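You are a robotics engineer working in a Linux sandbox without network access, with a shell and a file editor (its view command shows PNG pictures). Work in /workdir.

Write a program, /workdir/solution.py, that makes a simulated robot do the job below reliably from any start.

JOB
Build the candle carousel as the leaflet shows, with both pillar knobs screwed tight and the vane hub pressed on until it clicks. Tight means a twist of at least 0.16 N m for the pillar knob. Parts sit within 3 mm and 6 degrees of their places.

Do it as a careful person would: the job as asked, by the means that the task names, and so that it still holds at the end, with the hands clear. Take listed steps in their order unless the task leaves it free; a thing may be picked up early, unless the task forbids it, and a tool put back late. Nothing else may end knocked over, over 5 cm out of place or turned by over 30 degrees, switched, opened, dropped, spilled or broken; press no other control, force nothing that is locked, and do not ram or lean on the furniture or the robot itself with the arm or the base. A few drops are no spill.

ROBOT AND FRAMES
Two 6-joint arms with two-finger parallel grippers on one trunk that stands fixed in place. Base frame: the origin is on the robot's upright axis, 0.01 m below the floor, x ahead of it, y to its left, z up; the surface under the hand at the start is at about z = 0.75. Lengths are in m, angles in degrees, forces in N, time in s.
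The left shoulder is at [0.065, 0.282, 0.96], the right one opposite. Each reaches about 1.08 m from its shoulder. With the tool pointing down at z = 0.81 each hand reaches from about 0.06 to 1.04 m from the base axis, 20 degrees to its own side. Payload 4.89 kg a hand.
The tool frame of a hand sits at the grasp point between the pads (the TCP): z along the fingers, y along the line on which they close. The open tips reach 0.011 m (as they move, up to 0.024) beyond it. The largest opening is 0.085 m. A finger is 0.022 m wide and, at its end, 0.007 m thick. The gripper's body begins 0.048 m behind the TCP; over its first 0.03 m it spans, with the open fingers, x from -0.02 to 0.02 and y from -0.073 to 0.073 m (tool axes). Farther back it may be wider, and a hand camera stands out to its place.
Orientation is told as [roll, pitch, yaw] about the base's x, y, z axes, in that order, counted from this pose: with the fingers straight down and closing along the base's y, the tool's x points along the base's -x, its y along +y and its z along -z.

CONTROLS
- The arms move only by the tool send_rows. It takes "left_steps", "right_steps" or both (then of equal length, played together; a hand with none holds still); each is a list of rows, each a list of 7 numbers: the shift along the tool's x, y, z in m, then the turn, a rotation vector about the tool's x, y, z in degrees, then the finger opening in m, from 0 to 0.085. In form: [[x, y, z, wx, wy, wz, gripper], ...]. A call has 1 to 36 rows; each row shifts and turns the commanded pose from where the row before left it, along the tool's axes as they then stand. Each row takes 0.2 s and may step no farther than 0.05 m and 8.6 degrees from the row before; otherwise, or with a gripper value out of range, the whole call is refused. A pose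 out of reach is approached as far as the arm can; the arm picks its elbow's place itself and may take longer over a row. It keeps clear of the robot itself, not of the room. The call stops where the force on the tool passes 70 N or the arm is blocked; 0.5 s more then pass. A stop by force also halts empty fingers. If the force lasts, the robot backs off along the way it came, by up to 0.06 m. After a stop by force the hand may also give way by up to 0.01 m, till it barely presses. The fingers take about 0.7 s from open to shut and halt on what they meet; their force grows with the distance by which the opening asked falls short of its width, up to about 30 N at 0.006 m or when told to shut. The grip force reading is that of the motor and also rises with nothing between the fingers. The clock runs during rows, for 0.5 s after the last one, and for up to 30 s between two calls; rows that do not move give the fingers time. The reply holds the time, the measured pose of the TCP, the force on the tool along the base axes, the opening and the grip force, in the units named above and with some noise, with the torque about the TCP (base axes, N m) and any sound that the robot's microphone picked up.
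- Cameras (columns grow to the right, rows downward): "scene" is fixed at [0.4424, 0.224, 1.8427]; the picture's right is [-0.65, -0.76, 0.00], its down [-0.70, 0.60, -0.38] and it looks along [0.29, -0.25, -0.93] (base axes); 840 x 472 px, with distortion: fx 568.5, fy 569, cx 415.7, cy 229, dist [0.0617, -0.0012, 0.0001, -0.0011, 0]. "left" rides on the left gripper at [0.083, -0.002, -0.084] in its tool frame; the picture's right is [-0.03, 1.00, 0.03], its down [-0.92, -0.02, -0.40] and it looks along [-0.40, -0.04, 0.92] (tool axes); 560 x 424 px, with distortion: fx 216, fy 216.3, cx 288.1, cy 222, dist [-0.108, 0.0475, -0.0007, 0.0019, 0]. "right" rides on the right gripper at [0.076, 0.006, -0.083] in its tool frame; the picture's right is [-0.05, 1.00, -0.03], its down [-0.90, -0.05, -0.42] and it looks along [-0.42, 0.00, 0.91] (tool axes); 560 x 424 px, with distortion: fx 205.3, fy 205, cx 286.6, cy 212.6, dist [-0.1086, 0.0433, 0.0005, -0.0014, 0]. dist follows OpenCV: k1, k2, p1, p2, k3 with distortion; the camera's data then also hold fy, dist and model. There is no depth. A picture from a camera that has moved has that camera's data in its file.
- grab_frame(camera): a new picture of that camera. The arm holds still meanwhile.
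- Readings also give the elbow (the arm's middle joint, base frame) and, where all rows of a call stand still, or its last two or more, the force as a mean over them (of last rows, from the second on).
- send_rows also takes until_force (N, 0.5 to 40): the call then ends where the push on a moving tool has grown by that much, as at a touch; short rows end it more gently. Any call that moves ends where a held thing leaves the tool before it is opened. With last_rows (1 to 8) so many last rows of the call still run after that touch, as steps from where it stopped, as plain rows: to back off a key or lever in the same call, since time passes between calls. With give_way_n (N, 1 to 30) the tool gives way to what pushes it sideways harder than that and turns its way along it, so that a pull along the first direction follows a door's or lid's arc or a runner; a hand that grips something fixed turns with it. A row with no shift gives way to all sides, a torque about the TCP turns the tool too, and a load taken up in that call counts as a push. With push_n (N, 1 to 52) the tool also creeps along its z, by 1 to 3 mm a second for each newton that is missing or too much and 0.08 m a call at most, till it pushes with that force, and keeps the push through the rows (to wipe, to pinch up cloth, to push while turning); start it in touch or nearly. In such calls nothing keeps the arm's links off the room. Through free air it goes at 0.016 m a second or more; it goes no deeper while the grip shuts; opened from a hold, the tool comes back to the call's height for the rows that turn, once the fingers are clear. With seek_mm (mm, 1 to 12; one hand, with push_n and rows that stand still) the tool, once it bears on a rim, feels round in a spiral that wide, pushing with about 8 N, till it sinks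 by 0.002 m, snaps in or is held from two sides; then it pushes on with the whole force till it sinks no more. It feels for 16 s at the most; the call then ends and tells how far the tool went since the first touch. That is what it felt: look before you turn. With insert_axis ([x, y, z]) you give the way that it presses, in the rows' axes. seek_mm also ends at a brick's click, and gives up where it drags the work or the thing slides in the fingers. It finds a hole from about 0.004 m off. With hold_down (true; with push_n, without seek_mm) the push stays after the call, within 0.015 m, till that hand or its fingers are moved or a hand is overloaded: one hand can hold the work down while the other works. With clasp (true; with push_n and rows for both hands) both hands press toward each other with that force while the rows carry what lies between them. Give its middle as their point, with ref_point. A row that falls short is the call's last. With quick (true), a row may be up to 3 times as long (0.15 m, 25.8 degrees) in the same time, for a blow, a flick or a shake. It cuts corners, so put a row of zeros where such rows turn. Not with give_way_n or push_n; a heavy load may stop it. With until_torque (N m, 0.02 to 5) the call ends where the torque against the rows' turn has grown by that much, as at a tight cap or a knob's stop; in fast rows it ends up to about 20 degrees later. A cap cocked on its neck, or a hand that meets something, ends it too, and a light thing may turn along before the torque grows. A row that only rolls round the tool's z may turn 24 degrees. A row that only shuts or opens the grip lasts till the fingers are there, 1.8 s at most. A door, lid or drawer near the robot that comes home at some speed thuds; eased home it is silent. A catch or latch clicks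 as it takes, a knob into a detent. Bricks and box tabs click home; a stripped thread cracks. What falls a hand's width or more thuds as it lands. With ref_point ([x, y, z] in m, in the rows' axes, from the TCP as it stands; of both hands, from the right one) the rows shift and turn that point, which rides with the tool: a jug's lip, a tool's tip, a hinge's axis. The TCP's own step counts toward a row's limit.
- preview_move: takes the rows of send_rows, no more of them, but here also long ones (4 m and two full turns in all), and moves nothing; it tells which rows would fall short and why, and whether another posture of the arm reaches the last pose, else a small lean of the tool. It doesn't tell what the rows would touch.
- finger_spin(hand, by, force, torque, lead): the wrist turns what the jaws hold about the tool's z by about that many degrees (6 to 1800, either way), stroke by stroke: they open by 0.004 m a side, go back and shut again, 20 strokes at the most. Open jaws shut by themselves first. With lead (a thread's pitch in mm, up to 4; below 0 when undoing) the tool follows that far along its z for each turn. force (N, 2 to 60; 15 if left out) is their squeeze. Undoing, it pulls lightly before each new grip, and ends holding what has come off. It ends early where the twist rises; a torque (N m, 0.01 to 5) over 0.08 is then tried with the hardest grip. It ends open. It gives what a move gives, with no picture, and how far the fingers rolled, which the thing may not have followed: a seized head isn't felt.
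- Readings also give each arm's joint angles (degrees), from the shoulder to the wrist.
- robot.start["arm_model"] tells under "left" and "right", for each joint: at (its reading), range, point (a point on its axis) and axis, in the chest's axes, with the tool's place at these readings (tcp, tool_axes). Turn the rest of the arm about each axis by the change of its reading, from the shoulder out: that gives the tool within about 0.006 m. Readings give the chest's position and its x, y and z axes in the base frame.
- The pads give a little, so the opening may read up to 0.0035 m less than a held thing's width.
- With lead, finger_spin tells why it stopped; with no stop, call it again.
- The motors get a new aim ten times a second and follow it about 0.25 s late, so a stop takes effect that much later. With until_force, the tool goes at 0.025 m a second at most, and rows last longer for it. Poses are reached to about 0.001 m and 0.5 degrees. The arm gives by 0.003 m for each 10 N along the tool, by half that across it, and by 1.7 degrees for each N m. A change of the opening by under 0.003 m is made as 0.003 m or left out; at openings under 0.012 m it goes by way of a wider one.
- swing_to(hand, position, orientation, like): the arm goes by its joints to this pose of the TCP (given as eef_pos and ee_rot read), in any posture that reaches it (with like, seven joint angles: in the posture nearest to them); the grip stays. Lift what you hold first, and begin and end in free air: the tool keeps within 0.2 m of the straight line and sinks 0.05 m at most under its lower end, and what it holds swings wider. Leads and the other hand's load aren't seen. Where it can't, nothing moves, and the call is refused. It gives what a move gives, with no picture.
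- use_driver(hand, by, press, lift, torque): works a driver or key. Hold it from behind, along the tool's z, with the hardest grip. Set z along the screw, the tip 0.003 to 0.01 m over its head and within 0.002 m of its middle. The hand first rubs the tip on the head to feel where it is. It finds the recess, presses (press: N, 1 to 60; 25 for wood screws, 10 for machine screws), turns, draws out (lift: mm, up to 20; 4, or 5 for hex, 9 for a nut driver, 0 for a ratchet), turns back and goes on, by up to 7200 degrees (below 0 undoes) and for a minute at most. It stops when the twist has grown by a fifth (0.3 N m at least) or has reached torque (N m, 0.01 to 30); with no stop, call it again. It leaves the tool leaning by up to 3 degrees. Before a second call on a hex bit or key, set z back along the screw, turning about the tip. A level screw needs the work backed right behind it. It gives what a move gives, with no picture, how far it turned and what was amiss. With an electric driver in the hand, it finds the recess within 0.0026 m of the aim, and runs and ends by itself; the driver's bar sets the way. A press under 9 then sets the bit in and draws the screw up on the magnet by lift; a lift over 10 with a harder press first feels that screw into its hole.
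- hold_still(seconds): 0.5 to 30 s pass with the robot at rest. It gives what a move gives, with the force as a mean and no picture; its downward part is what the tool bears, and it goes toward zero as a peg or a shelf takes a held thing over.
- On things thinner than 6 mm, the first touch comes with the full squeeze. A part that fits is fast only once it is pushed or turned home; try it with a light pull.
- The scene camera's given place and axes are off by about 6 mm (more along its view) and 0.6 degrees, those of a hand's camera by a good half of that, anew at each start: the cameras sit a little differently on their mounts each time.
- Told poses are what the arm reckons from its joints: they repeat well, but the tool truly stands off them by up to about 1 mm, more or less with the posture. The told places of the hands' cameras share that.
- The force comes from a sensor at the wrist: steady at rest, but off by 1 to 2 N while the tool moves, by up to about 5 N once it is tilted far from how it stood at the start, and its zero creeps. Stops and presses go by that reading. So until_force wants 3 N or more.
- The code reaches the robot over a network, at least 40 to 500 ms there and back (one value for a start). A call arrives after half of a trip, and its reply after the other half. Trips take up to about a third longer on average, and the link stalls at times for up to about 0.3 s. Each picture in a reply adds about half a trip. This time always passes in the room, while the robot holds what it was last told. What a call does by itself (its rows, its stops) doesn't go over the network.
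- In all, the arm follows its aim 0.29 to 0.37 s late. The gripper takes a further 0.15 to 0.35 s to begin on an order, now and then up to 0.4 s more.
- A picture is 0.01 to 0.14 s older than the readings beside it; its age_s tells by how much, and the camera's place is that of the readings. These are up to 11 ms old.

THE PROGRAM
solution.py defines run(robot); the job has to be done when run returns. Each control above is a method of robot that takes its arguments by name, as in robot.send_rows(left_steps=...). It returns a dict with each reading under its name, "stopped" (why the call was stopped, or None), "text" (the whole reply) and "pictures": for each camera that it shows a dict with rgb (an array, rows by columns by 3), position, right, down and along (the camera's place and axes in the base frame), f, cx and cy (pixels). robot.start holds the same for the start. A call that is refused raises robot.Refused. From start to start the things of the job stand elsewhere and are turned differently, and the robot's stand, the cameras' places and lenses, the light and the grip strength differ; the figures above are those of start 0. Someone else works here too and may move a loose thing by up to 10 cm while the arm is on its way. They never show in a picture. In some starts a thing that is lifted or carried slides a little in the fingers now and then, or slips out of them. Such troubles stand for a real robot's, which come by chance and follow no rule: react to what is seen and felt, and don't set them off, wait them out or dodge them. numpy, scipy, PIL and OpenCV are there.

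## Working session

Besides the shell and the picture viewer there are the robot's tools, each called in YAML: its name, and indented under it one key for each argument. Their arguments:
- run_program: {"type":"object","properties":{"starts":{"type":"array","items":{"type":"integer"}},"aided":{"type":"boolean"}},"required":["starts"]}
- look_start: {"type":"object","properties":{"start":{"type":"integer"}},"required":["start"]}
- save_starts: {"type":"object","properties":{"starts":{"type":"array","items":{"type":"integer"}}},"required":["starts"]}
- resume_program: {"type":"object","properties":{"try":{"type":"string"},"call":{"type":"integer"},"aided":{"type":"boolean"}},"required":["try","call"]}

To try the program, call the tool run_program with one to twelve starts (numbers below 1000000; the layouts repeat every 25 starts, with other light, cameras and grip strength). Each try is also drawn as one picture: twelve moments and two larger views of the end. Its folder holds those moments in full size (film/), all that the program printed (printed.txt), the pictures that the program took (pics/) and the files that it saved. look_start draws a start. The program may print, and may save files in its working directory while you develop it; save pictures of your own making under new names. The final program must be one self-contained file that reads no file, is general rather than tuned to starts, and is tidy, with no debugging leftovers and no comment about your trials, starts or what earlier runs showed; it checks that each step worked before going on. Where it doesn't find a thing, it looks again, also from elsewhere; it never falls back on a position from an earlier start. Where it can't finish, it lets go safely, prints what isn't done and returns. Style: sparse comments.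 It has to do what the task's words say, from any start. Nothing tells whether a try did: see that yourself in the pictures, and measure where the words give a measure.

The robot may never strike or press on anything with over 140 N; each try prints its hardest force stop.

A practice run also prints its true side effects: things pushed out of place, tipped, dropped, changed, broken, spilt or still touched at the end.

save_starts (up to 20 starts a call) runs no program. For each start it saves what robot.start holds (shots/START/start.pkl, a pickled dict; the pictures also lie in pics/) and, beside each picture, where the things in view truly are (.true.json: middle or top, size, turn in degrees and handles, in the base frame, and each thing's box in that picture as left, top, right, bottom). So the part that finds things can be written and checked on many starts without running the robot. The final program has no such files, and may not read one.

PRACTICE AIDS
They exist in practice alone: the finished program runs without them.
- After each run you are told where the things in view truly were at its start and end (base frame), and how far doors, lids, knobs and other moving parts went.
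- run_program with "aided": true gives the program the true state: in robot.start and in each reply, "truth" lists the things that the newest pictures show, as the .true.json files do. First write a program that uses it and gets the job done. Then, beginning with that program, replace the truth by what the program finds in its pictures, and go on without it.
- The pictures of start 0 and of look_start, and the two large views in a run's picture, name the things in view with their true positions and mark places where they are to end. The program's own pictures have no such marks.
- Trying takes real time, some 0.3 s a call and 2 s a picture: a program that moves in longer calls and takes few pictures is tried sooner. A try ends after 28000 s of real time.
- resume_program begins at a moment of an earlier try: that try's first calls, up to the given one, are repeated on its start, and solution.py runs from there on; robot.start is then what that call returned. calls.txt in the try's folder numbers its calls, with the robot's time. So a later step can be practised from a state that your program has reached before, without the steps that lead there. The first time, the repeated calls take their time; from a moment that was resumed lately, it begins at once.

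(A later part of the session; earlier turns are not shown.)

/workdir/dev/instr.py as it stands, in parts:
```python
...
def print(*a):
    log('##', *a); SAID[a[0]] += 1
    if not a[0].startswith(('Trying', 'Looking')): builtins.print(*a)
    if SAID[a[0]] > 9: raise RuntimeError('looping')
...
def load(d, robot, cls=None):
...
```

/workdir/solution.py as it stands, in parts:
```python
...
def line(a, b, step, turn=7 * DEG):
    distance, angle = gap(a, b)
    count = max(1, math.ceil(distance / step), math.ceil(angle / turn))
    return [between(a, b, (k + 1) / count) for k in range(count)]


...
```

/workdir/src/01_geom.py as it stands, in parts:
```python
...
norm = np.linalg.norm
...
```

View /workdir/tmp/a.png

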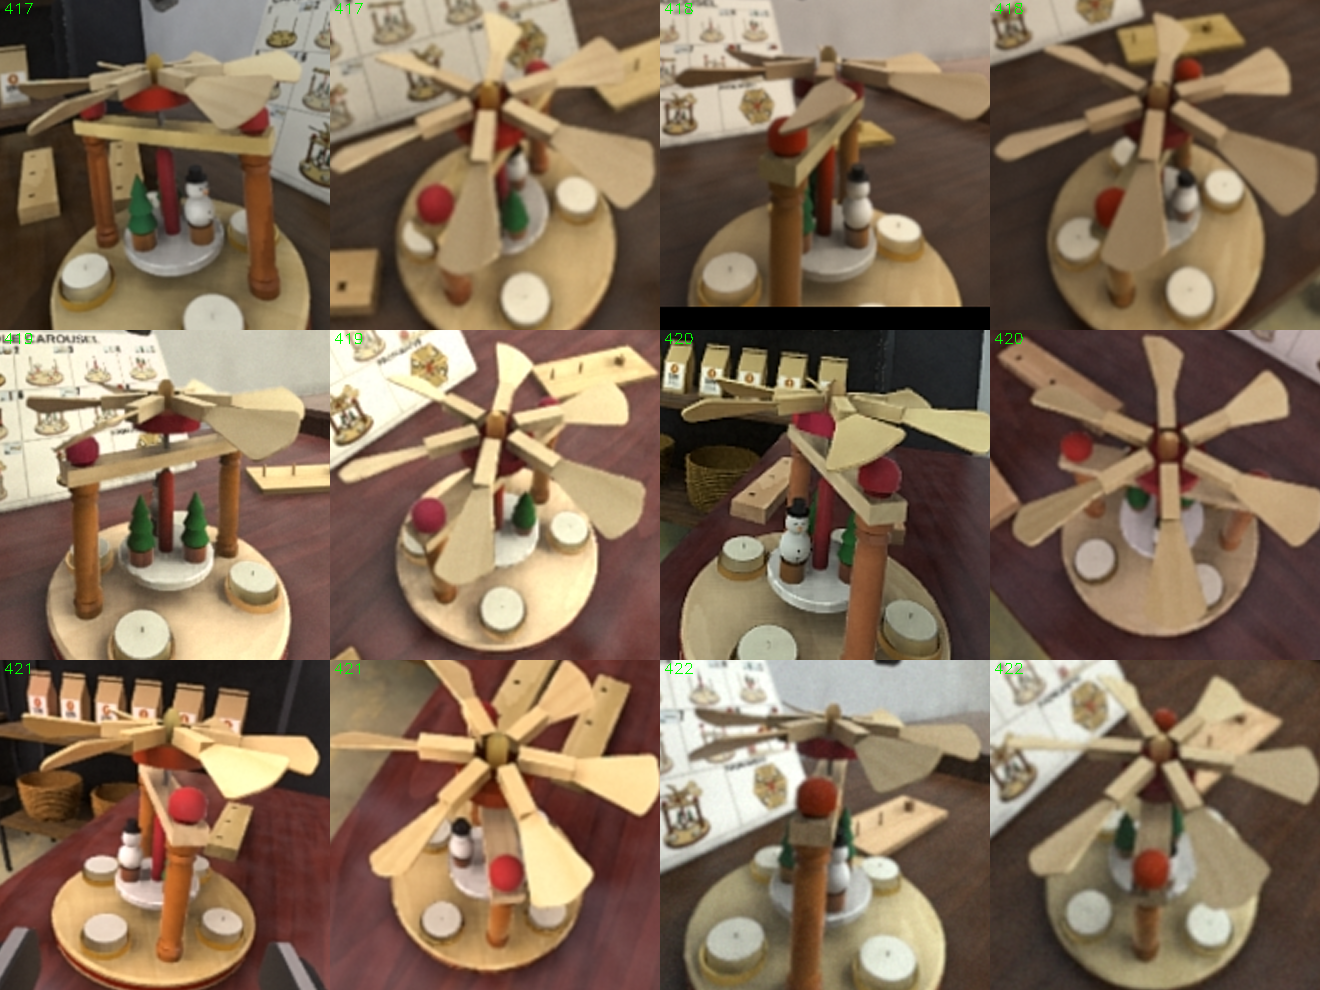

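run_program:
  starts: [423,424,425,426,427,428]

```text
start 423: the program ran to its end; ended at 1802 s after 823 calls; force stops 0; side effects: none; picture: runs/069_start423/film.png
truly, at the start (base frame, m): carousel base middle [0.879, -0.092, 0.827], turned -36.0 degrees; turntable middle [0.629, -0.455, 0.828], turned -99.0 degrees; snowman middle [0.579, -0.389, 0.779], turned -166.0 degrees; fir tree middle [0.705, -0.135, 0.779], turned -141.0 degrees; fir tree middle [0.971, -0.455, 0.779], turned -54.0 degrees; pillar middle [0.878, -0.301, 0.817], turned -130.0 degrees; pillar middle [0.841, -0.378, 0.817], turned -94.0 degrees; crossbar middle [0.649, -0.051, 0.755], turned -97.0 degrees; vane middle [0.795, 0.389, 0.755], turned 163.0 degrees; vane middle [0.657, 0.083, 0.755], turned 169.0 degrees; vane middle [0.733, 0.176, 0.772], turned 75.0 degrees; vane middle [0.965, 0.249, 0.755], turned 155.0 degrees; vane middle [0.918, 0.2, 0.77], turned 16.0 degrees; vane middle [1.062, 0.122, 0.755], turned -91.0 degrees; cream tealight middle [0.595, -0.282, 0.757], turned 165.0 degrees; cream tealight middle [0.625, -0.182, 0.757], turned 97.0 degrees
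truly, at the end (base frame, m): carousel base middle [0.854, -0.131, 0.827], turned -78.0 degrees; turntable middle [0.854, -0.131, 0.85], turned -174.0 degrees; snowman middle [0.831, -0.147, 0.831], turned -100.0 degrees; fir tree middle [0.851, -0.104, 0.831], turned 120.0 degrees; fir tree middle [0.878, -0.142, 0.831], turned 115.0 degrees; pillar middle [0.84, -0.058, 0.827], turned -163.0 degrees; pillar middle [0.869, -0.203, 0.827], turned -24.0 degrees; crossbar middle [0.854, -0.131, 0.889], turned 101.0 degrees; vane middle [0.788, -0.118, 0.93], turned 168.0 degrees; vane middle [0.809, -0.181, 0.93], turned -132.0 degrees; vane middle [0.897, -0.081, 0.931], turned 48.0 degrees; vane middle [0.832, -0.068, 0.931], turned 108.0 degrees; vane middle [0.918, -0.145, 0.931], turned -12.0 degrees; vane middle [0.874, -0.194, 0.931], turned -72.0 degrees; cream tealight middle [0.896, -0.066, 0.779], turned 86.0 degrees; cream tealight middle [0.813, -0.194, 0.779], turned 107.0 degrees
Trying again: the vane could not be lined up.
The carousel is built.

start 424: the program ran to its end; ended at 1505 s after 799 calls; force stops 0; side effects: none; picture: runs/069_start424/film.png
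truly, at the start (base frame, m): carousel base middle [0.796, -0.026, 0.811], turned -97.0 degrees; turntable middle [0.981, -0.323, 0.824], turned -94.0 degrees; snowman middle [0.798, -0.441, 0.763], turned -123.0 degrees; fir tree middle [1.011, 0.02, 0.763], turned 67.0 degrees; fir tree middle [0.682, -0.255, 0.763], turned -72.0 degrees; pillar middle [0.975, -0.193, 0.801], turned -127.0 degrees; pillar middle [0.996, -0.257, 0.801], turned 84.0 degrees; crossbar middle [0.661, -0.024, 0.739], turned -82.0 degrees; vane middle [0.646, 0.277, 0.755], turned 23.0 degrees; vane middle [0.626, 0.388, 0.74], turned -40.0 degrees; vane middle [0.719, 0.185, 0.74], turned -73.0 degrees; vane middle [0.941, 0.229, 0.74], turned 91.0 degrees; vane middle [0.84, 0.263, 0.755], turned -5.0 degrees; vane middle [0.834, 0.191, 0.755], turned -5.0 degrees; cream tealight middle [0.757, -0.268, 0.741], turned 57.0 degrees; cream tealight middle [0.658, -0.177, 0.741], turned -170.0 degrees
truly, at the end (base frame, m): carousel base middle [0.795, -0.025, 0.811], turned -97.0 degrees; turntable middle [0.794, -0.025, 0.834], turned 130.0 degrees; snowman middle [0.769, -0.016, 0.815], turned -129.0 degrees; fir tree middle [0.814, -0.008, 0.815], turned -58.0 degrees; fir tree middle [0.799, -0.052, 0.815], turned 28.0 degrees; pillar middle [0.785, -0.099, 0.811], turned -74.0 degrees; pillar middle [0.804, 0.049, 0.811], turned 61.0 degrees; crossbar middle [0.794, -0.025, 0.873], turned -97.0 degrees; vane middle [0.755, -0.079, 0.915], turned -125.0 degrees; vane middle [0.831, 0.029, 0.916], turned 55.0 degrees; vane middle [0.859, -0.031, 0.916], turned -5.0 degrees; vane middle [0.727, -0.019, 0.915], turned 175.0 degrees; vane middle [0.821, -0.086, 0.915], turned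 -65.0 degrees; vane middle [0.765, 0.035, 0.915], turned 115.0 degrees; cream tealight middle [0.748, 0.034, 0.763], turned 111.0 degrees; cream tealight middle [0.735, -0.072, 0.763], turned -159.0 degrees
Trying again: something has been moved.
Looking for the tealight.
Looking for the vane.
The carousel is built.

start 425: the program ran to its end; ended at 1624 s after 842 calls; force stops 0; side effects: none; picture: runs/069_start425/film.png
truly, at the start (base frame, m): carousel base middle [0.814, 0.0, 0.808], turned -112.0 degrees; turntable middle [0.871, -0.291, 0.821], turned -156.0 degrees; snowman middle [0.79, -0.451, 0.76], turned 172.0 degrees; fir tree middle [0.803, -0.23, 0.76], turned -24.0 degrees; fir tree middle [0.745, -0.362, 0.76], turned -88.0 degrees; pillar middle [0.913, -0.175, 0.798], turned 172.0 degrees; pillar middle [0.904, -0.233, 0.798], turned -43.0 degrees; crossbar middle [0.686, 0.061, 0.736], turned -101.0 degrees; vane middle [0.753, 0.45, 0.737], turned -86.0 degrees; vane middle [0.651, 0.302, 0.742], turned -105.0 degrees; vane middle [0.762, 0.176, 0.737], turned -90.0 degrees; vane middle [0.893, 0.326, 0.752], turned 0.0 degrees; vane middle [0.972, 0.23, 0.737], turned -41.0 degrees; vane middle [0.93, 0.143, 0.737], turned -3.0 degrees; cream tealight middle [0.7, -0.485, 0.738], turned -44.0 degrees; cream tealight middle [1.027, -0.339, 0.738], turned -135.0 degrees
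truly, at the end (base frame, m): carousel base middle [0.799, -0.009, 0.808], turned -63.0 degrees; turntable middle [0.799, -0.01, 0.831], turned 32.0 degrees; snowman middle [0.773, -0.011, 0.812], turned -172.0 degrees; fir tree middle [0.812, 0.014, 0.812], turned -175.0 degrees; fir tree middle [0.813, -0.033, 0.812], turned 34.0 degrees; pillar middle [0.765, 0.057, 0.808], turned -161.0 degrees; pillar middle [0.832, -0.075, 0.808], turned 42.0 degrees; crossbar middle [0.799, -0.009, 0.87], turned 117.0 degrees; vane middle [0.813, -0.075, 0.912], turned -78.0 degrees; vane middle [0.736, 0.01, 0.913], turned 162.0 degrees; vane middle [0.863, -0.031, 0.912], turned -18.0 degrees; vane middle [0.75, -0.055, 0.912], turned -138.0 degrees; vane middle [0.849, 0.034, 0.912], turned 42.0 degrees; vane middle [0.786, 0.055, 0.913], turned 102.0 degrees; cream tealight middle [0.822, 0.062, 0.76], turned 13.0 degrees; cream tealight middle [0.87, -0.033, 0.76], turned -104.0 degrees
Trying again: something has been moved.
Looking for the tealight.
Looking for the vane.
The carousel is built.

start 426: the program ran to its end; ended at 2139 s after 893 calls; force stops 0; side effects: none; picture: runs/069_start426/film.png
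truly, at the start (base frame, m): carousel base middle [0.923, -0.108, 0.825], turned 94.0 degrees; turntable middle [0.967, -0.54, 0.838], turned -46.0 degrees; snowman middle [0.97, -0.285, 0.777], turned -66.0 degrees; fir tree middle [0.648, -0.119, 0.777], turned 30.0 degrees; fir tree middle [0.927, -0.286, 0.777], turned -176.0 degrees; pillar middle [0.916, -0.383, 0.815], turned -89.0 degrees; pillar middle [0.91, -0.429, 0.815], turned 34.0 degrees; crossbar middle [0.732, -0.08, 0.753], turned 86.0 degrees; vane middle [0.7, 0.304, 0.754], turned 56.0 degrees; vane middle [0.624, 0.091, 0.754], turned 80.0 degrees; vane middle [0.72, 0.112, 0.754], turned 82.0 degrees; vane middle [0.818, 0.317, 0.754], turned 28.0 degrees; vane middle [0.817, 0.111, 0.769], turned -18.0 degrees; vane middle [0.795, 0.042, 0.769], turned -18.0 degrees; cream tealight middle [0.691, -0.551, 0.755], turned -20.0 degrees; cream tealight middle [0.682, -0.375, 0.755], turned -118.0 degrees
truly, at the end (base frame, m): carousel base middle [0.855, -0.128, 0.825], turned 109.0 degrees; turntable middle [0.855, -0.128, 0.848], turned -70.0 degrees; snowman middle [0.83, -0.137, 0.829], turned -47.0 degrees; fir tree middle [0.86, -0.102, 0.829], turned 82.0 degrees; pillar middle [0.831, -0.059, 0.825], turned -64.0 degrees; pillar middle [0.88, -0.198, 0.825], turned 98.0 degrees; crossbar middle [0.855, -0.128, 0.887], turned -70.0 degrees; vane middle [0.893, -0.183, 0.929], turned -56.0 degrees; vane middle [0.789, -0.132, 0.93], turned -176.0 degrees; vane middle [0.826, -0.187, 0.93], turned -116.0 degrees; vane middle [0.819, -0.072, 0.929], turned 124.0 degrees; vane middle [0.885, -0.068, 0.929], turned 64.0 degrees; vane middle [0.922, -0.123, 0.929], turned 4.0 degrees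; cream tealight middle [0.888, -0.06, 0.777], turned 43.0 degrees; cream tealight middle [0.823, -0.196, 0.777], turned 6.0 degrees; cream tealight middle [0.923, -0.161, 0.777], turned -112.0 degrees
Trying again: the tree slipped out of the fingers.
Looking for the tree.
Trying again: something has been moved.
Looking for the crossbar.
Looking for the vane.
The carousel is built.

start 427: the program ran to its end; ended at 1675 s after 834 calls; force stops 0; side effects: none; picture: runs/069_start427/film.png
truly, at the start (base frame, m): carousel base middle [0.891, -0.053, 0.818], turned -64.0 degrees; turntable middle [1.067, -0.399, 0.819], turned 69.0 degrees; snowman middle [0.901, -0.377, 0.77], turned -177.0 degrees; fir tree middle [0.899, -0.261, 0.77], turned 158.0 degrees; fir tree middle [0.753, -0.358, 0.77], turned -54.0 degrees; pillar middle [1.011, -0.234, 0.808], turned -152.0 degrees; pillar middle [1.019, -0.295, 0.808], turned -46.0 degrees; crossbar middle [0.72, -0.005, 0.746], turned -62.0 degrees; vane middle [0.763, 0.379, 0.747], turned -79.0 degrees; vane middle [0.811, 0.231, 0.747], turned 105.0 degrees; vane middle [0.853, 0.408, 0.747], turned 39.0 degrees; vane middle [0.907, 0.269, 0.762], turned 17.0 degrees; vane middle [0.928, 0.2, 0.762], turned 16.0 degrees; vane middle [0.948, 0.131, 0.762], turned 17.0 degrees; cream tealight middle [0.692, -0.548, 0.748], turned -98.0 degrees; cream tealight middle [0.767, -0.456, 0.748], turned 19.0 degrees
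truly, at the end (base frame, m): carousel base middle [0.782, -0.038, 0.818], turned -64.0 degrees; turntable middle [0.782, -0.037, 0.841], turned -70.0 degrees; snowman middle [0.757, -0.046, 0.822], turned -158.0 degrees; fir tree middle [0.787, -0.011, 0.822], turned 57.0 degrees; fir tree middle [0.803, -0.055, 0.822], turned 85.0 degrees; pillar middle [0.75, 0.03, 0.818], turned -171.0 degrees; pillar middle [0.815, -0.104, 0.818], turned 24.0 degrees; crossbar middle [0.781, -0.037, 0.88], turned 116.0 degrees; vane middle [0.722, -0.066, 0.922], turned -154.0 degrees; vane middle [0.727, 0.001, 0.922], turned 146.0 degrees; vane middle [0.787, 0.029, 0.922], turned 86.0 degrees; vane middle [0.777, -0.103, 0.922], turned -94.0 degrees; vane middle [0.842, -0.008, 0.922], turned 26.0 degrees; vane middle [0.837, -0.074, 0.922], turned -34.0 degrees; cream tealight middle [0.758, -0.109, 0.77], turned -11.0 degrees; cream tealight middle [0.807, 0.034, 0.77], turned 113.0 degrees
Trying again: the tealight slipped out of the fingers.
Looking for the tealight.
Trying again: the left arm did not arrive.
The carousel is built.

start 428: the program ran to its end; ended at 2065 s after 850 calls; force stops 0; side effects: none; picture: runs/069_start428/film.png
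truly, at the start (base frame, m): carousel base middle [0.868, 0.056, 0.808], turned -99.0 degrees; turntable middle [0.995, -0.383, 0.809], turned -154.0 degrees; snowman middle [0.849, -0.38, 0.76], turned -89.0 degrees; fir tree middle [0.779, -0.145, 0.76], turned 62.0 degrees; fir tree middle [0.881, -0.258, 0.76], turned 108.0 degrees; pillar middle [0.943, -0.132, 0.798], turned -75.0 degrees; pillar middle [0.941, -0.18, 0.798], turned -157.0 degrees; crossbar middle [0.704, -0.022, 0.736], turned -78.0 degrees; vane middle [0.692, 0.318, 0.753], turned -7.0 degrees; vane middle [0.684, 0.246, 0.753], turned -7.0 degrees; vane middle [0.676, 0.175, 0.753], turned -7.0 degrees; vane middle [0.897, 0.377, 0.737], turned -103.0 degrees; vane middle [0.983, 0.239, 0.737], turned -122.0 degrees; vane middle [0.681, 0.421, 0.737], turned -160.0 degrees; cream tealight middle [0.66, 0.094, 0.738], turned -98.0 degrees; cream tealight middle [0.695, -0.174, 0.738], turned -73.0 degrees
truly, at the end (base frame, m): carousel base middle [0.798, 0.005, 0.808], turned -76.0 degrees; turntable middle [0.797, 0.006, 0.831], turned 167.0 degrees; snowman middle [0.772, -0.002, 0.812], turned -72.0 degrees; fir tree middle [0.804, 0.032, 0.812], turned -56.0 degrees; fir tree middle [0.817, -0.013, 0.813], turned -116.0 degrees; pillar middle [0.816, -0.067, 0.808], turned 95.0 degrees; pillar middle [0.78, 0.077, 0.808], turned -144.0 degrees; crossbar middle [0.798, 0.006, 0.87], turned 104.0 degrees; vane middle [0.862, -0.009, 0.913], turned -13.0 degrees; vane middle [0.778, 0.07, 0.912], turned 107.0 degrees; vane middle [0.752, -0.042, 0.913], turned -133.0 degrees; vane middle [0.733, 0.022, 0.912], turned 167.0 degrees; vane middle [0.816, -0.058, 0.913], turned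 -73.0 degrees; vane middle [0.843, 0.055, 0.912], turned 47.0 degrees; cream tealight middle [0.759, -0.06, 0.761], turned -129.0 degrees; cream tealight middle [0.837, 0.069, 0.761], turned -91.0 degrees
The carousel is built.
```

```bash
cd /workdir && python3 dev/judge.py - <<E
423 b854,-131,827,-78 T854,-131,850,-174 s831,-147,831 t851,-104,831 t878,-142,831 p840,-58,827 p869,-203,827 c854,-131,889 v788,-118,930,168 v809,-181,930,-132 v897,-81,931,48 v832,-68,931,108 v918,-145,931,-12 v874,-194,931,-72 l896,-66,779 l813,-194,779
424 b795,-25,811,-97 T794,-25,834,130 s769,-16,815 t814,-8,815 t799,-52,815 p785,-99,811 p804,49,811 c794,-25,873 v755,-79,915,-125 v831,29,916,55 v859,-31,916,-5 v727,-19,915,175 v821,-86,915,-65 v765,35,915,115 l748,34,763 l735,-72,763
425 b799,-9,808,-63 T799,-10,831,32 s773,-11,812 t812,14,812 t813,-33,812 p765,57,808 p832,-75,808 c799,-9,870 v813,-75,912,-78 v736,10,913,162 v863,-31,912,-18 v750,-55,912,-138 v849,34,912,42 v786,55,913,102 l822,62,760 l870,-33,760
426 b855,-128,825,109 T855,-128,848,-70 s830,-137,829 t860,-102,829 p831,-59,825 p880,-198,825 c855,-128,887 v893,-183,929,-56 v789,-132,930,-176 v826,-187,930,-116 v819,-72,929,124 v885,-68,929,64 v922,-123,929,4 l888,-60,777 l823,-196,777 l923,-161,777
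427 b782,-38,818,-64 T782,-37,841,-70 s757,-46,822 t787,-11,822 t803,-55,822 p750,30,818 p815,-104,818 c781,-37,880 v722,-66,922,-154 v727,1,922,146 v787,29,922,86 v777,-103,922,-94 v842,-8,922,26 v837,-74,922,-34 l758,-109,770 l807,34,770
428 b798,5,808,-76 T797,6,831,167 s772,-2,812 t804,32,812 t817,-13,813 p816,-67,808 p780,77,808 c798,6,870 v862,-9,913,-13 v778,70,912,107 v752,-42,913,-133 v733,22,912,167 v816,-58,913,-73 v843,55,912,47 l759,-60,761 l837,69,761
E
python3 dev/ends.py 069 423:.854,-.131,.827 424:.795,-.025,.811 425:.799,-.009,.808 426:.855,-.128,.825 427:.782,-.038,.818 428:.798,.005,.808
```

```text
423 turntable 1:0.0 crossbar 1:0.0 pillar 2:1.5 tealight 2:2.4 tree 2:0.7 snowman 1:1.2 vane 6:1.9 vyaw 0
424 turntable 1:1.0 crossbar 1:1.0 pillar 2:1.1 tealight 2:1.2 tree 2:1.7 snowman 1:0.7 vane 6:2.3 vyaw 0
425 turntable 1:1.0 crossbar 1:0.0 pillar 2:0.6 tealight 2:0.9 tree 2:1.1 snowman 1:1.4 vane 6:2.0 vyaw 0
426 turntable 1:0.0 crossbar 1:0.0 pillar 2:1.0 tealight 3:1.1 tree 1:0.7 snowman 1:0.4 vane 6:1.6 vyaw 0
427 turntable 1:1.0 crossbar 1:1.4 pillar 2:1.6 tealight 2:1.2 tree 2:0.5 snowman 1:1.3 vane 6:2.1 vyaw 0
428 turntable 1:1.4 crossbar 1:1.0 pillar 2:0.2 tealight 2:1.3 tree 2:1.3 snowman 1:0.9 vane 6:2.3 vyaw 0
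```

View /workdir/tmp/a.png

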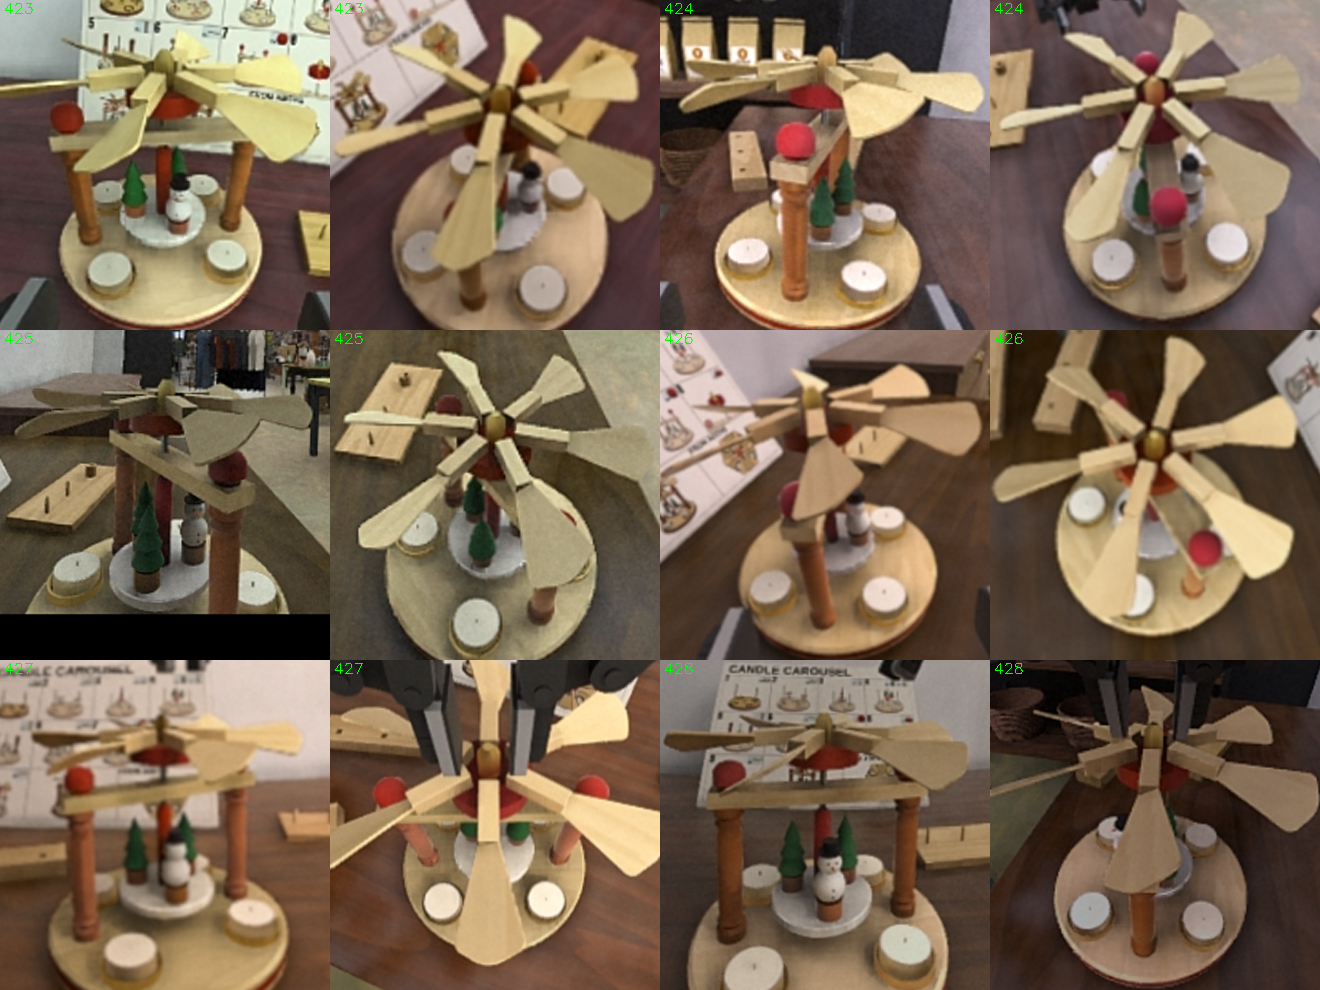

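View /workdir/runs/069_start426/film.png

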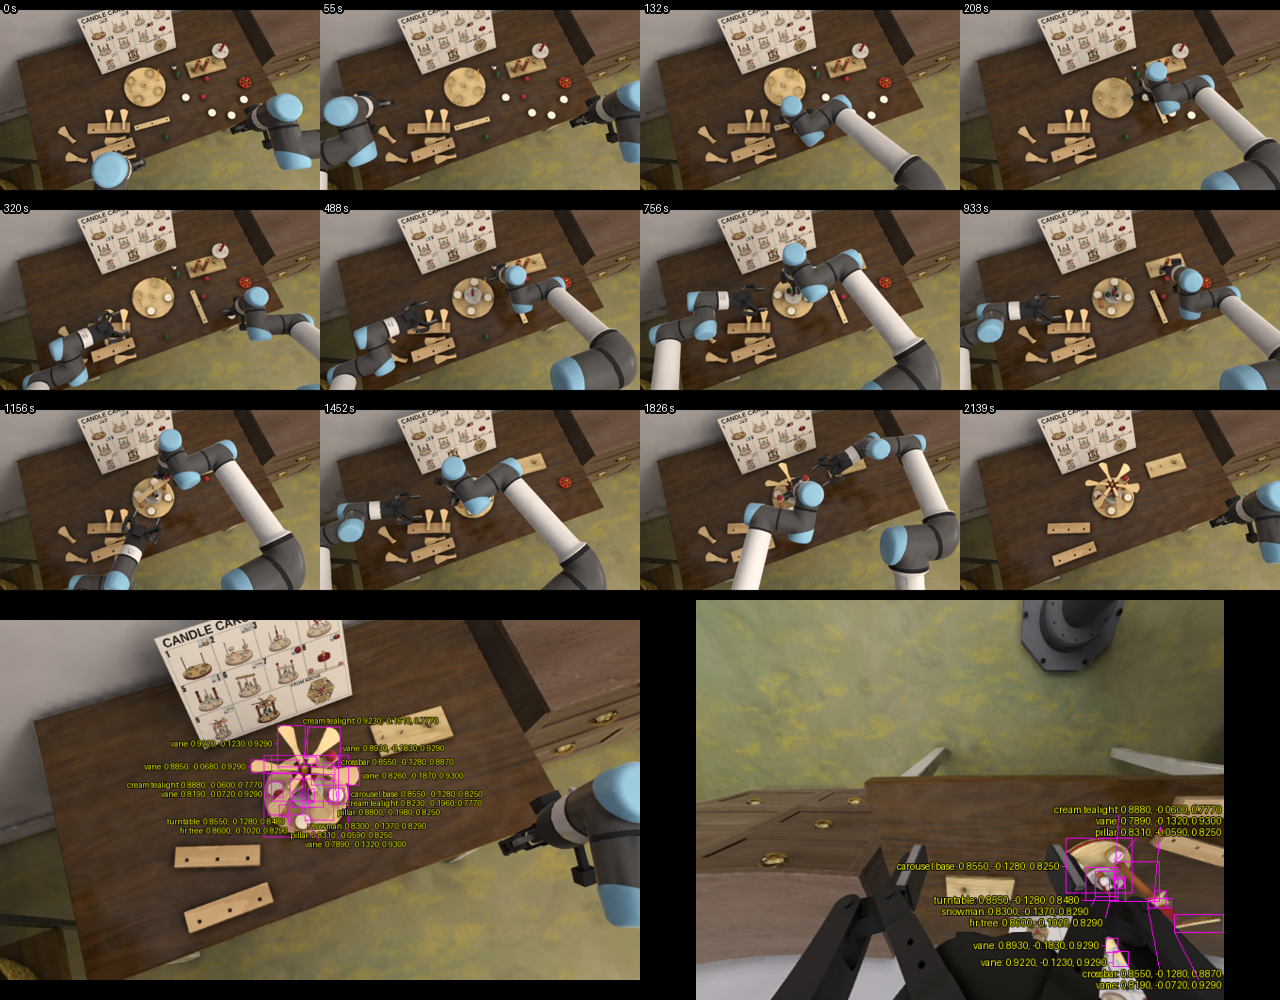

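```bash
cd /workdir && ls runs/069_start426 runs/069_start426/film; ls runs/069_start426/pics | wc -l; ls runs/069_start426/pics | sort -n | tail -30; cat dev/pp.py; tail -12 runs/069_start426/calls.txt | cut -c1-220
```

```text
runs/069_start426:
calls.txt
film
film.png
pics
printed.txt
solution.py

runs/069_start426/film:
00_0s.png
01_55s.png
02_132s.png
03_208s.png
04_320s.png
05_488s.png
06_756s.png
07_933s.png
08_1156s.png
09_1452s.png
10_1826s.png
11_2139s.png
440
897_right.json
897_right.png
909_right.json
909_right.png
915_left.json
915_left.png
918_left.json
918_left.png
920_left.json
920_left.png
924_right.json
924_right.png
927_right.json
927_right.png
937_right.json
937_right.png
938_left.json
938_left.png
943_right.json
943_right.png
944_left.json
944_left.png
949_right.json
949_right.png
950_left.json
950_left.png
953_right.json
953_right.png
955_right.json
955_right.png
import cv2,numpy as np,glob,sys
run=glob.glob('/workdir/runs/'+sys.argv[1])[0]+'/pics'
ims=[]
for n in sys.argv[2:]:
    f=glob.glob(f'{run}/{int(n):03d}_*.png')[0]
    im=cv2.imread(f); cv2.putText(im,f.split('/')[-1],(5,15),0,.5,(0,255,0)); ims.append(im)
while len(ims)%3: ims.append(ims[0]*0)
cv2.imwrite('/workdir/tmp/a.png',np.vstack([np.hstack(ims[i:i+3]) for i in range(0,len(ims),3)]))
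882 2111.3 s send_rows
883 2111.7 s grab_frame
884 2112.4 s grab_frame
885 2115.4 s send_rows
886 2118.6 s send_rows
887 2119.1 s grab_frame
888 2123.4 s send_rows
889 2123.9 s grab_frame
890 2130.9 s send_rows
891 2136.3 s send_rows
892 2137.8 s send_rows
893 2139.0 s send_rows
```

```bash
cd /workdir && cat > dev/late.py <<'E'
import cv2,numpy as np,glob,sys,json
# late.py runfolder x,y,z n span: close-ups round a point from the last n pictures
p=np.array(eval(sys.argv[2])); n=int(sys.argv[3]); span=float(sys.argv[4]); ims=[]
for f in sorted(glob.glob(f'/workdir/runs/{sys.argv[1]}/pics/*.json'),key=lambda f:int(f.split('/')[-1].split('_')[0]))[-n:]:
    d=json.load(open(f)); v=p-d['position']; c=np.array([v@d['right'],v@d['down'],v@d['along']])
    uv=cv2.projectPoints(c[None],np.zeros(3),np.zeros(3),np.array([[d['f'],0,d['cx']],[0,d.get('fy',d['f']),d['cy']],[0,0,1.]]),np.array(d['dist'],float))[0].ravel()
    k=330/(span*d['f']/np.linalg.norm(c)); im=cv2.warpAffine(cv2.imread(f[:-4]+'png'),np.array([[k,0,165-k*uv[0]],[0,k,165-k*uv[1]]]),(330,330),flags=cv2.INTER_CUBIC)
    if d['down'][2]>0: im=im[::-1,::-1].copy()
    cv2.putText(im,f.split('/')[-1][:-5],(3,13),0,.5,(0,255,0)); ims.append(im)
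while len(ims)%4: ims.append(ims[0]*0)
cv2.imwrite('/workdir/tmp/a.png',np.vstack([np.hstack(ims[i:i+4]) for i in range(0,len(ims),4)]))
E
python3 dev/late.py 069_start426 .855,-.128,.825 12 .2
```

```text
(no output)
```

View /workdir/tmp/a.png

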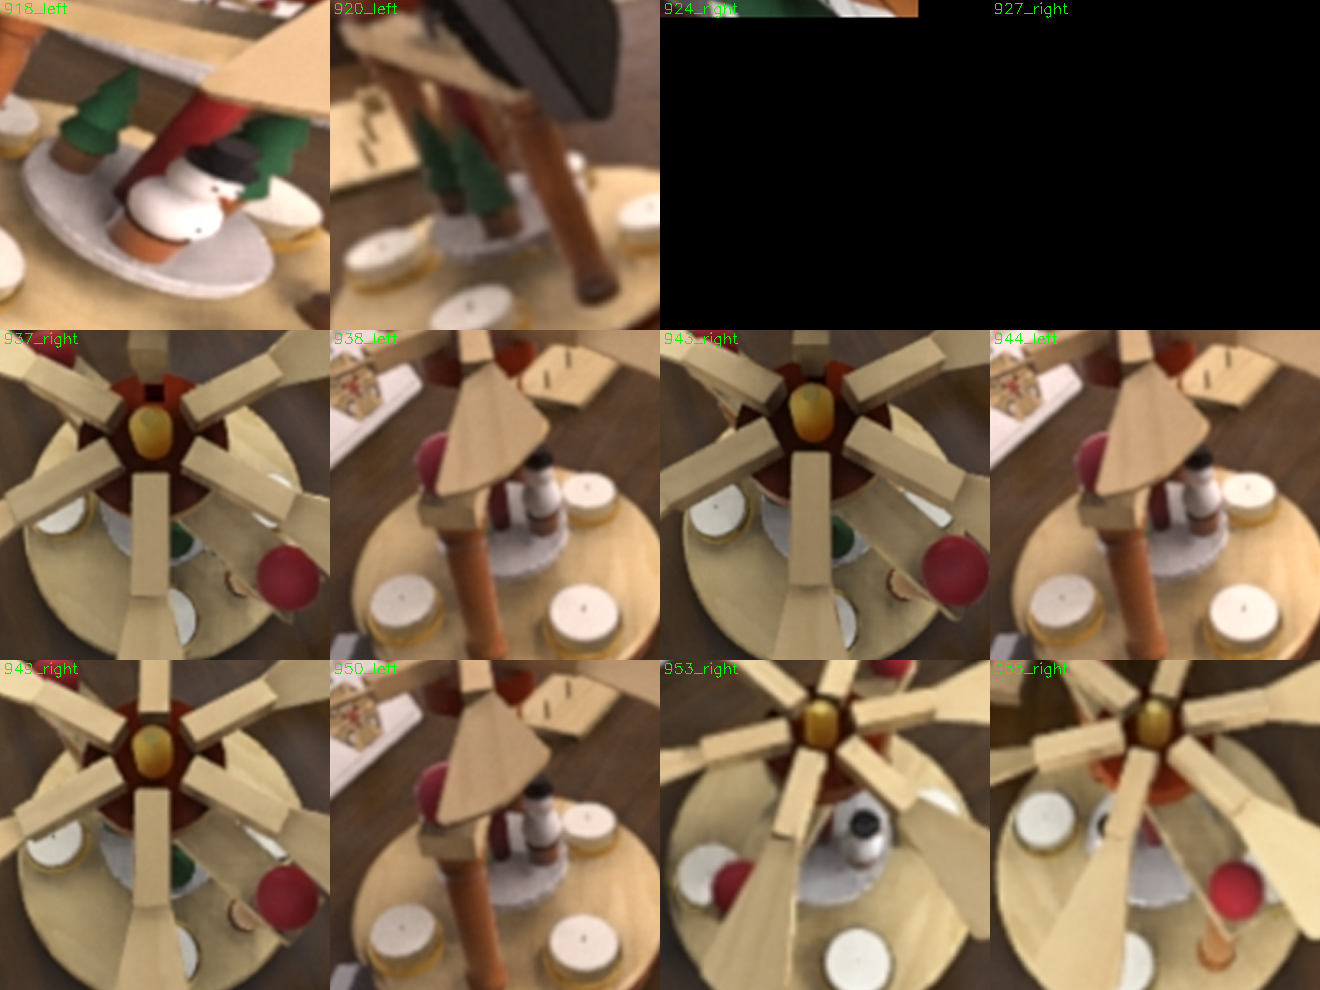

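```bash
cd /workdir && cat > tmp/ov.py <<'E'
import cv2,numpy as np,json,math
R='/workdir/runs/069_start426/pics/'
def proj(d,P):
    v=np.array(P)-d['position']; c=np.stack([v@d['right'],v@d['down'],v@d['along']],-1)
    return cv2.projectPoints(c,np.zeros(3),np.zeros(3),np.array([[d['f'],0,d['cx']],[0,d.get('fy',d['f']),d['cy']],[0,0,1.]]),np.array(d['dist'],float))[0][:,0]
seat=lambda a,z:[.855+.027*math.cos(math.radians(a)),-.128+.027*math.sin(math.radians(a)),z]
def green(im):
    f=im.astype(float); return ((f[...,1]>f[...,2]*1.25)&(f[...,1]>f[...,0]*1.15)&(f[...,1]>25)).astype(np.uint8)
ims=[]
for n,fit in(('918_left',1),('920_left',1),('949_right',0)):
    d=json.load(open(R+n+'.json')); im=cv2.imread(R+n+'.png'); a0=0
    if fit:
        D=cv2.distanceTransform(green(im),cv2.DIST_L2,3)
        def sc(a):
            uv=proj(d,[seat(a,z) for z in np.linspace(.82,.845,12)]).round().astype(int); return D[uv[:,1].clip(0,423),uv[:,0].clip(0,559)].mean()
        a0=max(range(-180,180),key=lambda a:sc(a-40)*sc(a+80))
        print(n,a0,[max(range(-40,41),key=lambda e:sc(a0+b+e)) for b in(-40,80)])
    uv=proj(d,[[.855,-.128,.825]])[0]; k=440/(.13*d['f']/np.linalg.norm(np.array([.855,-.128,.825])-d['position']))
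    o=cv2.warpAffine(im,np.array([[k,0,220-k*uv[0]],[0,k,220-k*uv[1]]]),(440,440),flags=cv2.INTER_CUBIC)
    for a,col in((-40,(0,0,255)),(80,(0,255,255)),(200,(255,128,0))):
        q=((proj(d,[seat(a+a0,.805),seat(a+a0,.853)])-uv)*k+220).astype(int); cv2.line(o,tuple(q[0].tolist()),tuple(q[1].tolist()),col,1,cv2.LINE_AA)
    ims.append(o[::-1,::-1] if d['down'][2]>0 else o)
cv2.imwrite('/workdir/tmp/a.png',np.hstack(ims))
E
python3 tmp/ov.py; grep -n -i "torque\|click\|TIGHT" solution.py
```

```text
918_left -6 [0, 7]
920_left -5 [16, -5]
891:        self.clicks, self.misses, self.grasp, self.hold = 0, 0, None, None
917:        self.clicks += bool(re.search("heard:.*(snap|click)", reply["text"]))
1714:KNOB_TORQUE, KNOB_LEAD, KNOB_TRAVEL = 0.21, 1.25, 7.5 * MM
2075:        arm.misses, arm.clicks = arm.misses + 1, 0
2099:            self.tighten(arm)
2180:            if not arm.clicks and arm.force[2] - light < 52:
2183:        if not arm.clicks:
2185:                raise Trouble("the hub did not click")
2188:    def tighten(self, arm):
2191:            arm.spin(by=1800, force=15, torque=KNOB_TORQUE, lead=KNOB_LEAD)
2192:            if "torque asked" in (arm.stopped or "") and turn:
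2198:        raise Trouble("the knob did not come tight")
```

View /workdir/tmp/a.png

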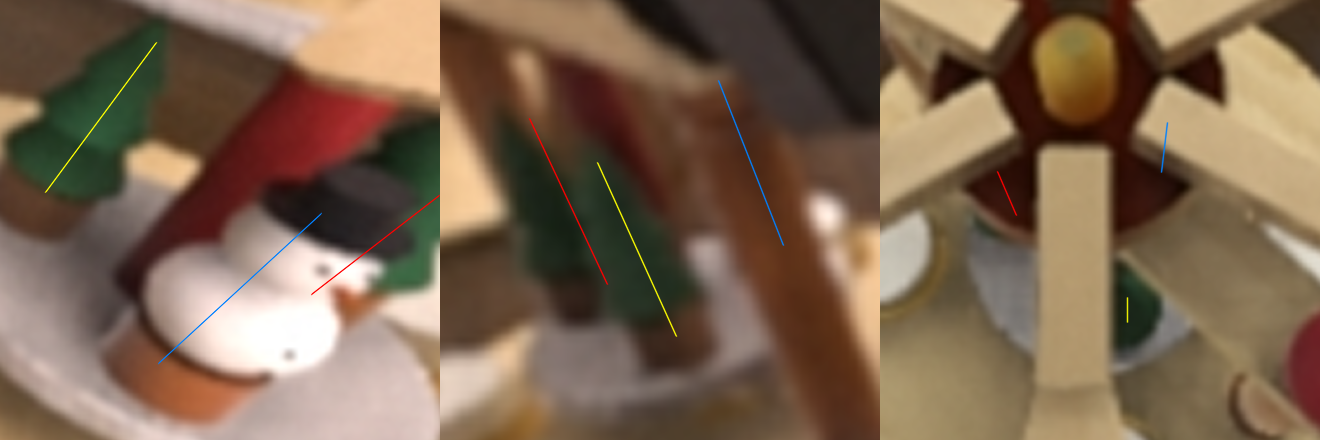

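```bash
cd /workdir && cat > tmp/sel.py <<'E'
import cv2,numpy as np,glob,json
p=np.array([.855,-.128,.825]); out=[]
for f in sorted(glob.glob('/workdir/runs/069_start426/pics/*.json'),key=lambda f:int(f.split('/')[-1].split('_')[0])):
    d=json.load(open(f)); v=p-d['position']; c=np.array([v@d['right'],v@d['down'],v@d['along']])
    if c[2]<.05 or np.linalg.norm(c)>.3: continue
    uv=cv2.projectPoints(c[None],np.zeros(3),np.zeros(3),np.array([[d['f'],0,d['cx']],[0,d.get('fy',d['f']),d['cy']],[0,0,1.]]),np.array(d['dist'],float))[0].ravel()
    k=220/(.11*d['f']/np.linalg.norm(c)); im=cv2.warpAffine(cv2.imread(f[:-4]+'png'),np.array([[k,0,110-k*uv[0]],[0,k,110-k*uv[1]]]),(220,220),flags=cv2.INTER_CUBIC)
    g=im.astype(float); m=((g[...,1]>g[...,2]*1.2)&(g[...,1]>g[...,0]*1.1)&(g[...,1]>25)).astype(np.uint8)
    n,_,st,_=cv2.connectedComponentsWithStats(m)
    if (st[1:,4]>500).sum()>=2:
        if d['down'][2]>0: im=im[::-1,::-1].copy()
        cv2.putText(im,f.split('/')[-1][:-5],(3,13),0,.5,(0,255,0)); out.append(im)
print(len(out)); out=out[-24:]
while len(out)%6: out.append(out[0]*0)
cv2.imwrite('/workdir/tmp/a.png',np.vstack([np.hstack(out[i:i+6]) for i in range(0,len(out),6)]))
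E
python3 tmp/sel.py; sed -n 2165,2208p solution.py
```

```text
23
                    arm.shift(-Z * (left() - 0.01 if far else left() + 2.5 * MM), (4 if far else 1.5) * MM,
                              until_force=7, give_way_n=2)
                elif SEATS[thing.kind].bearer == "base" and not end and (attempt or left() < entry - 4 * MM):
                    arm.seek()
                elif left() > entry - end - 1.5 * MM:
                    break
                stalls = stalls + 1 if before - left() < 1.5 * MM else 0
            if left() < slack:
                return
            arm.shift(Z * (entry - end + 5 * MM - left()), 0.006)
        raise Trouble(f"the {thing.kind} does not go in")

    def press_home(self, arm):
        light = arm.force[2]
        for _ in range(18):
            if not arm.clicks and arm.force[2] - light < 52:
                arm.shift(-Z * 2 * MM)
        arm.move(seated := arm.pose)
        if not arm.clicks:
            if arm.shift(Z * 0.03, 2 * MM, until_force=5):
                raise Trouble("the hub did not click")
            arm.move(seated, 2 * MM)

    def tighten(self, arm):
        knob = arm.held
        for turn in range(7):
            arm.spin(by=1800, force=15, torque=KNOB_TORQUE, lead=KNOB_LEAD)
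            if "torque asked" in (arm.stopped or "") and turn:
                return
            if "on nothing" in (arm.stopped or ""):
                break
        self.release(arm)
        knob.lost = True
        raise Trouble("the knob did not come tight")


def run(robot):
    builder = Builder(robot)
    try:
        builder.build()
        print("The carousel is built.")
    except (Trouble, Unfinished, robot.Refused) as reason:
        print(f"Stopped, as {reason}. Not done: {', '.join(builder.to_do())}.")
    builder.withdraw()
```

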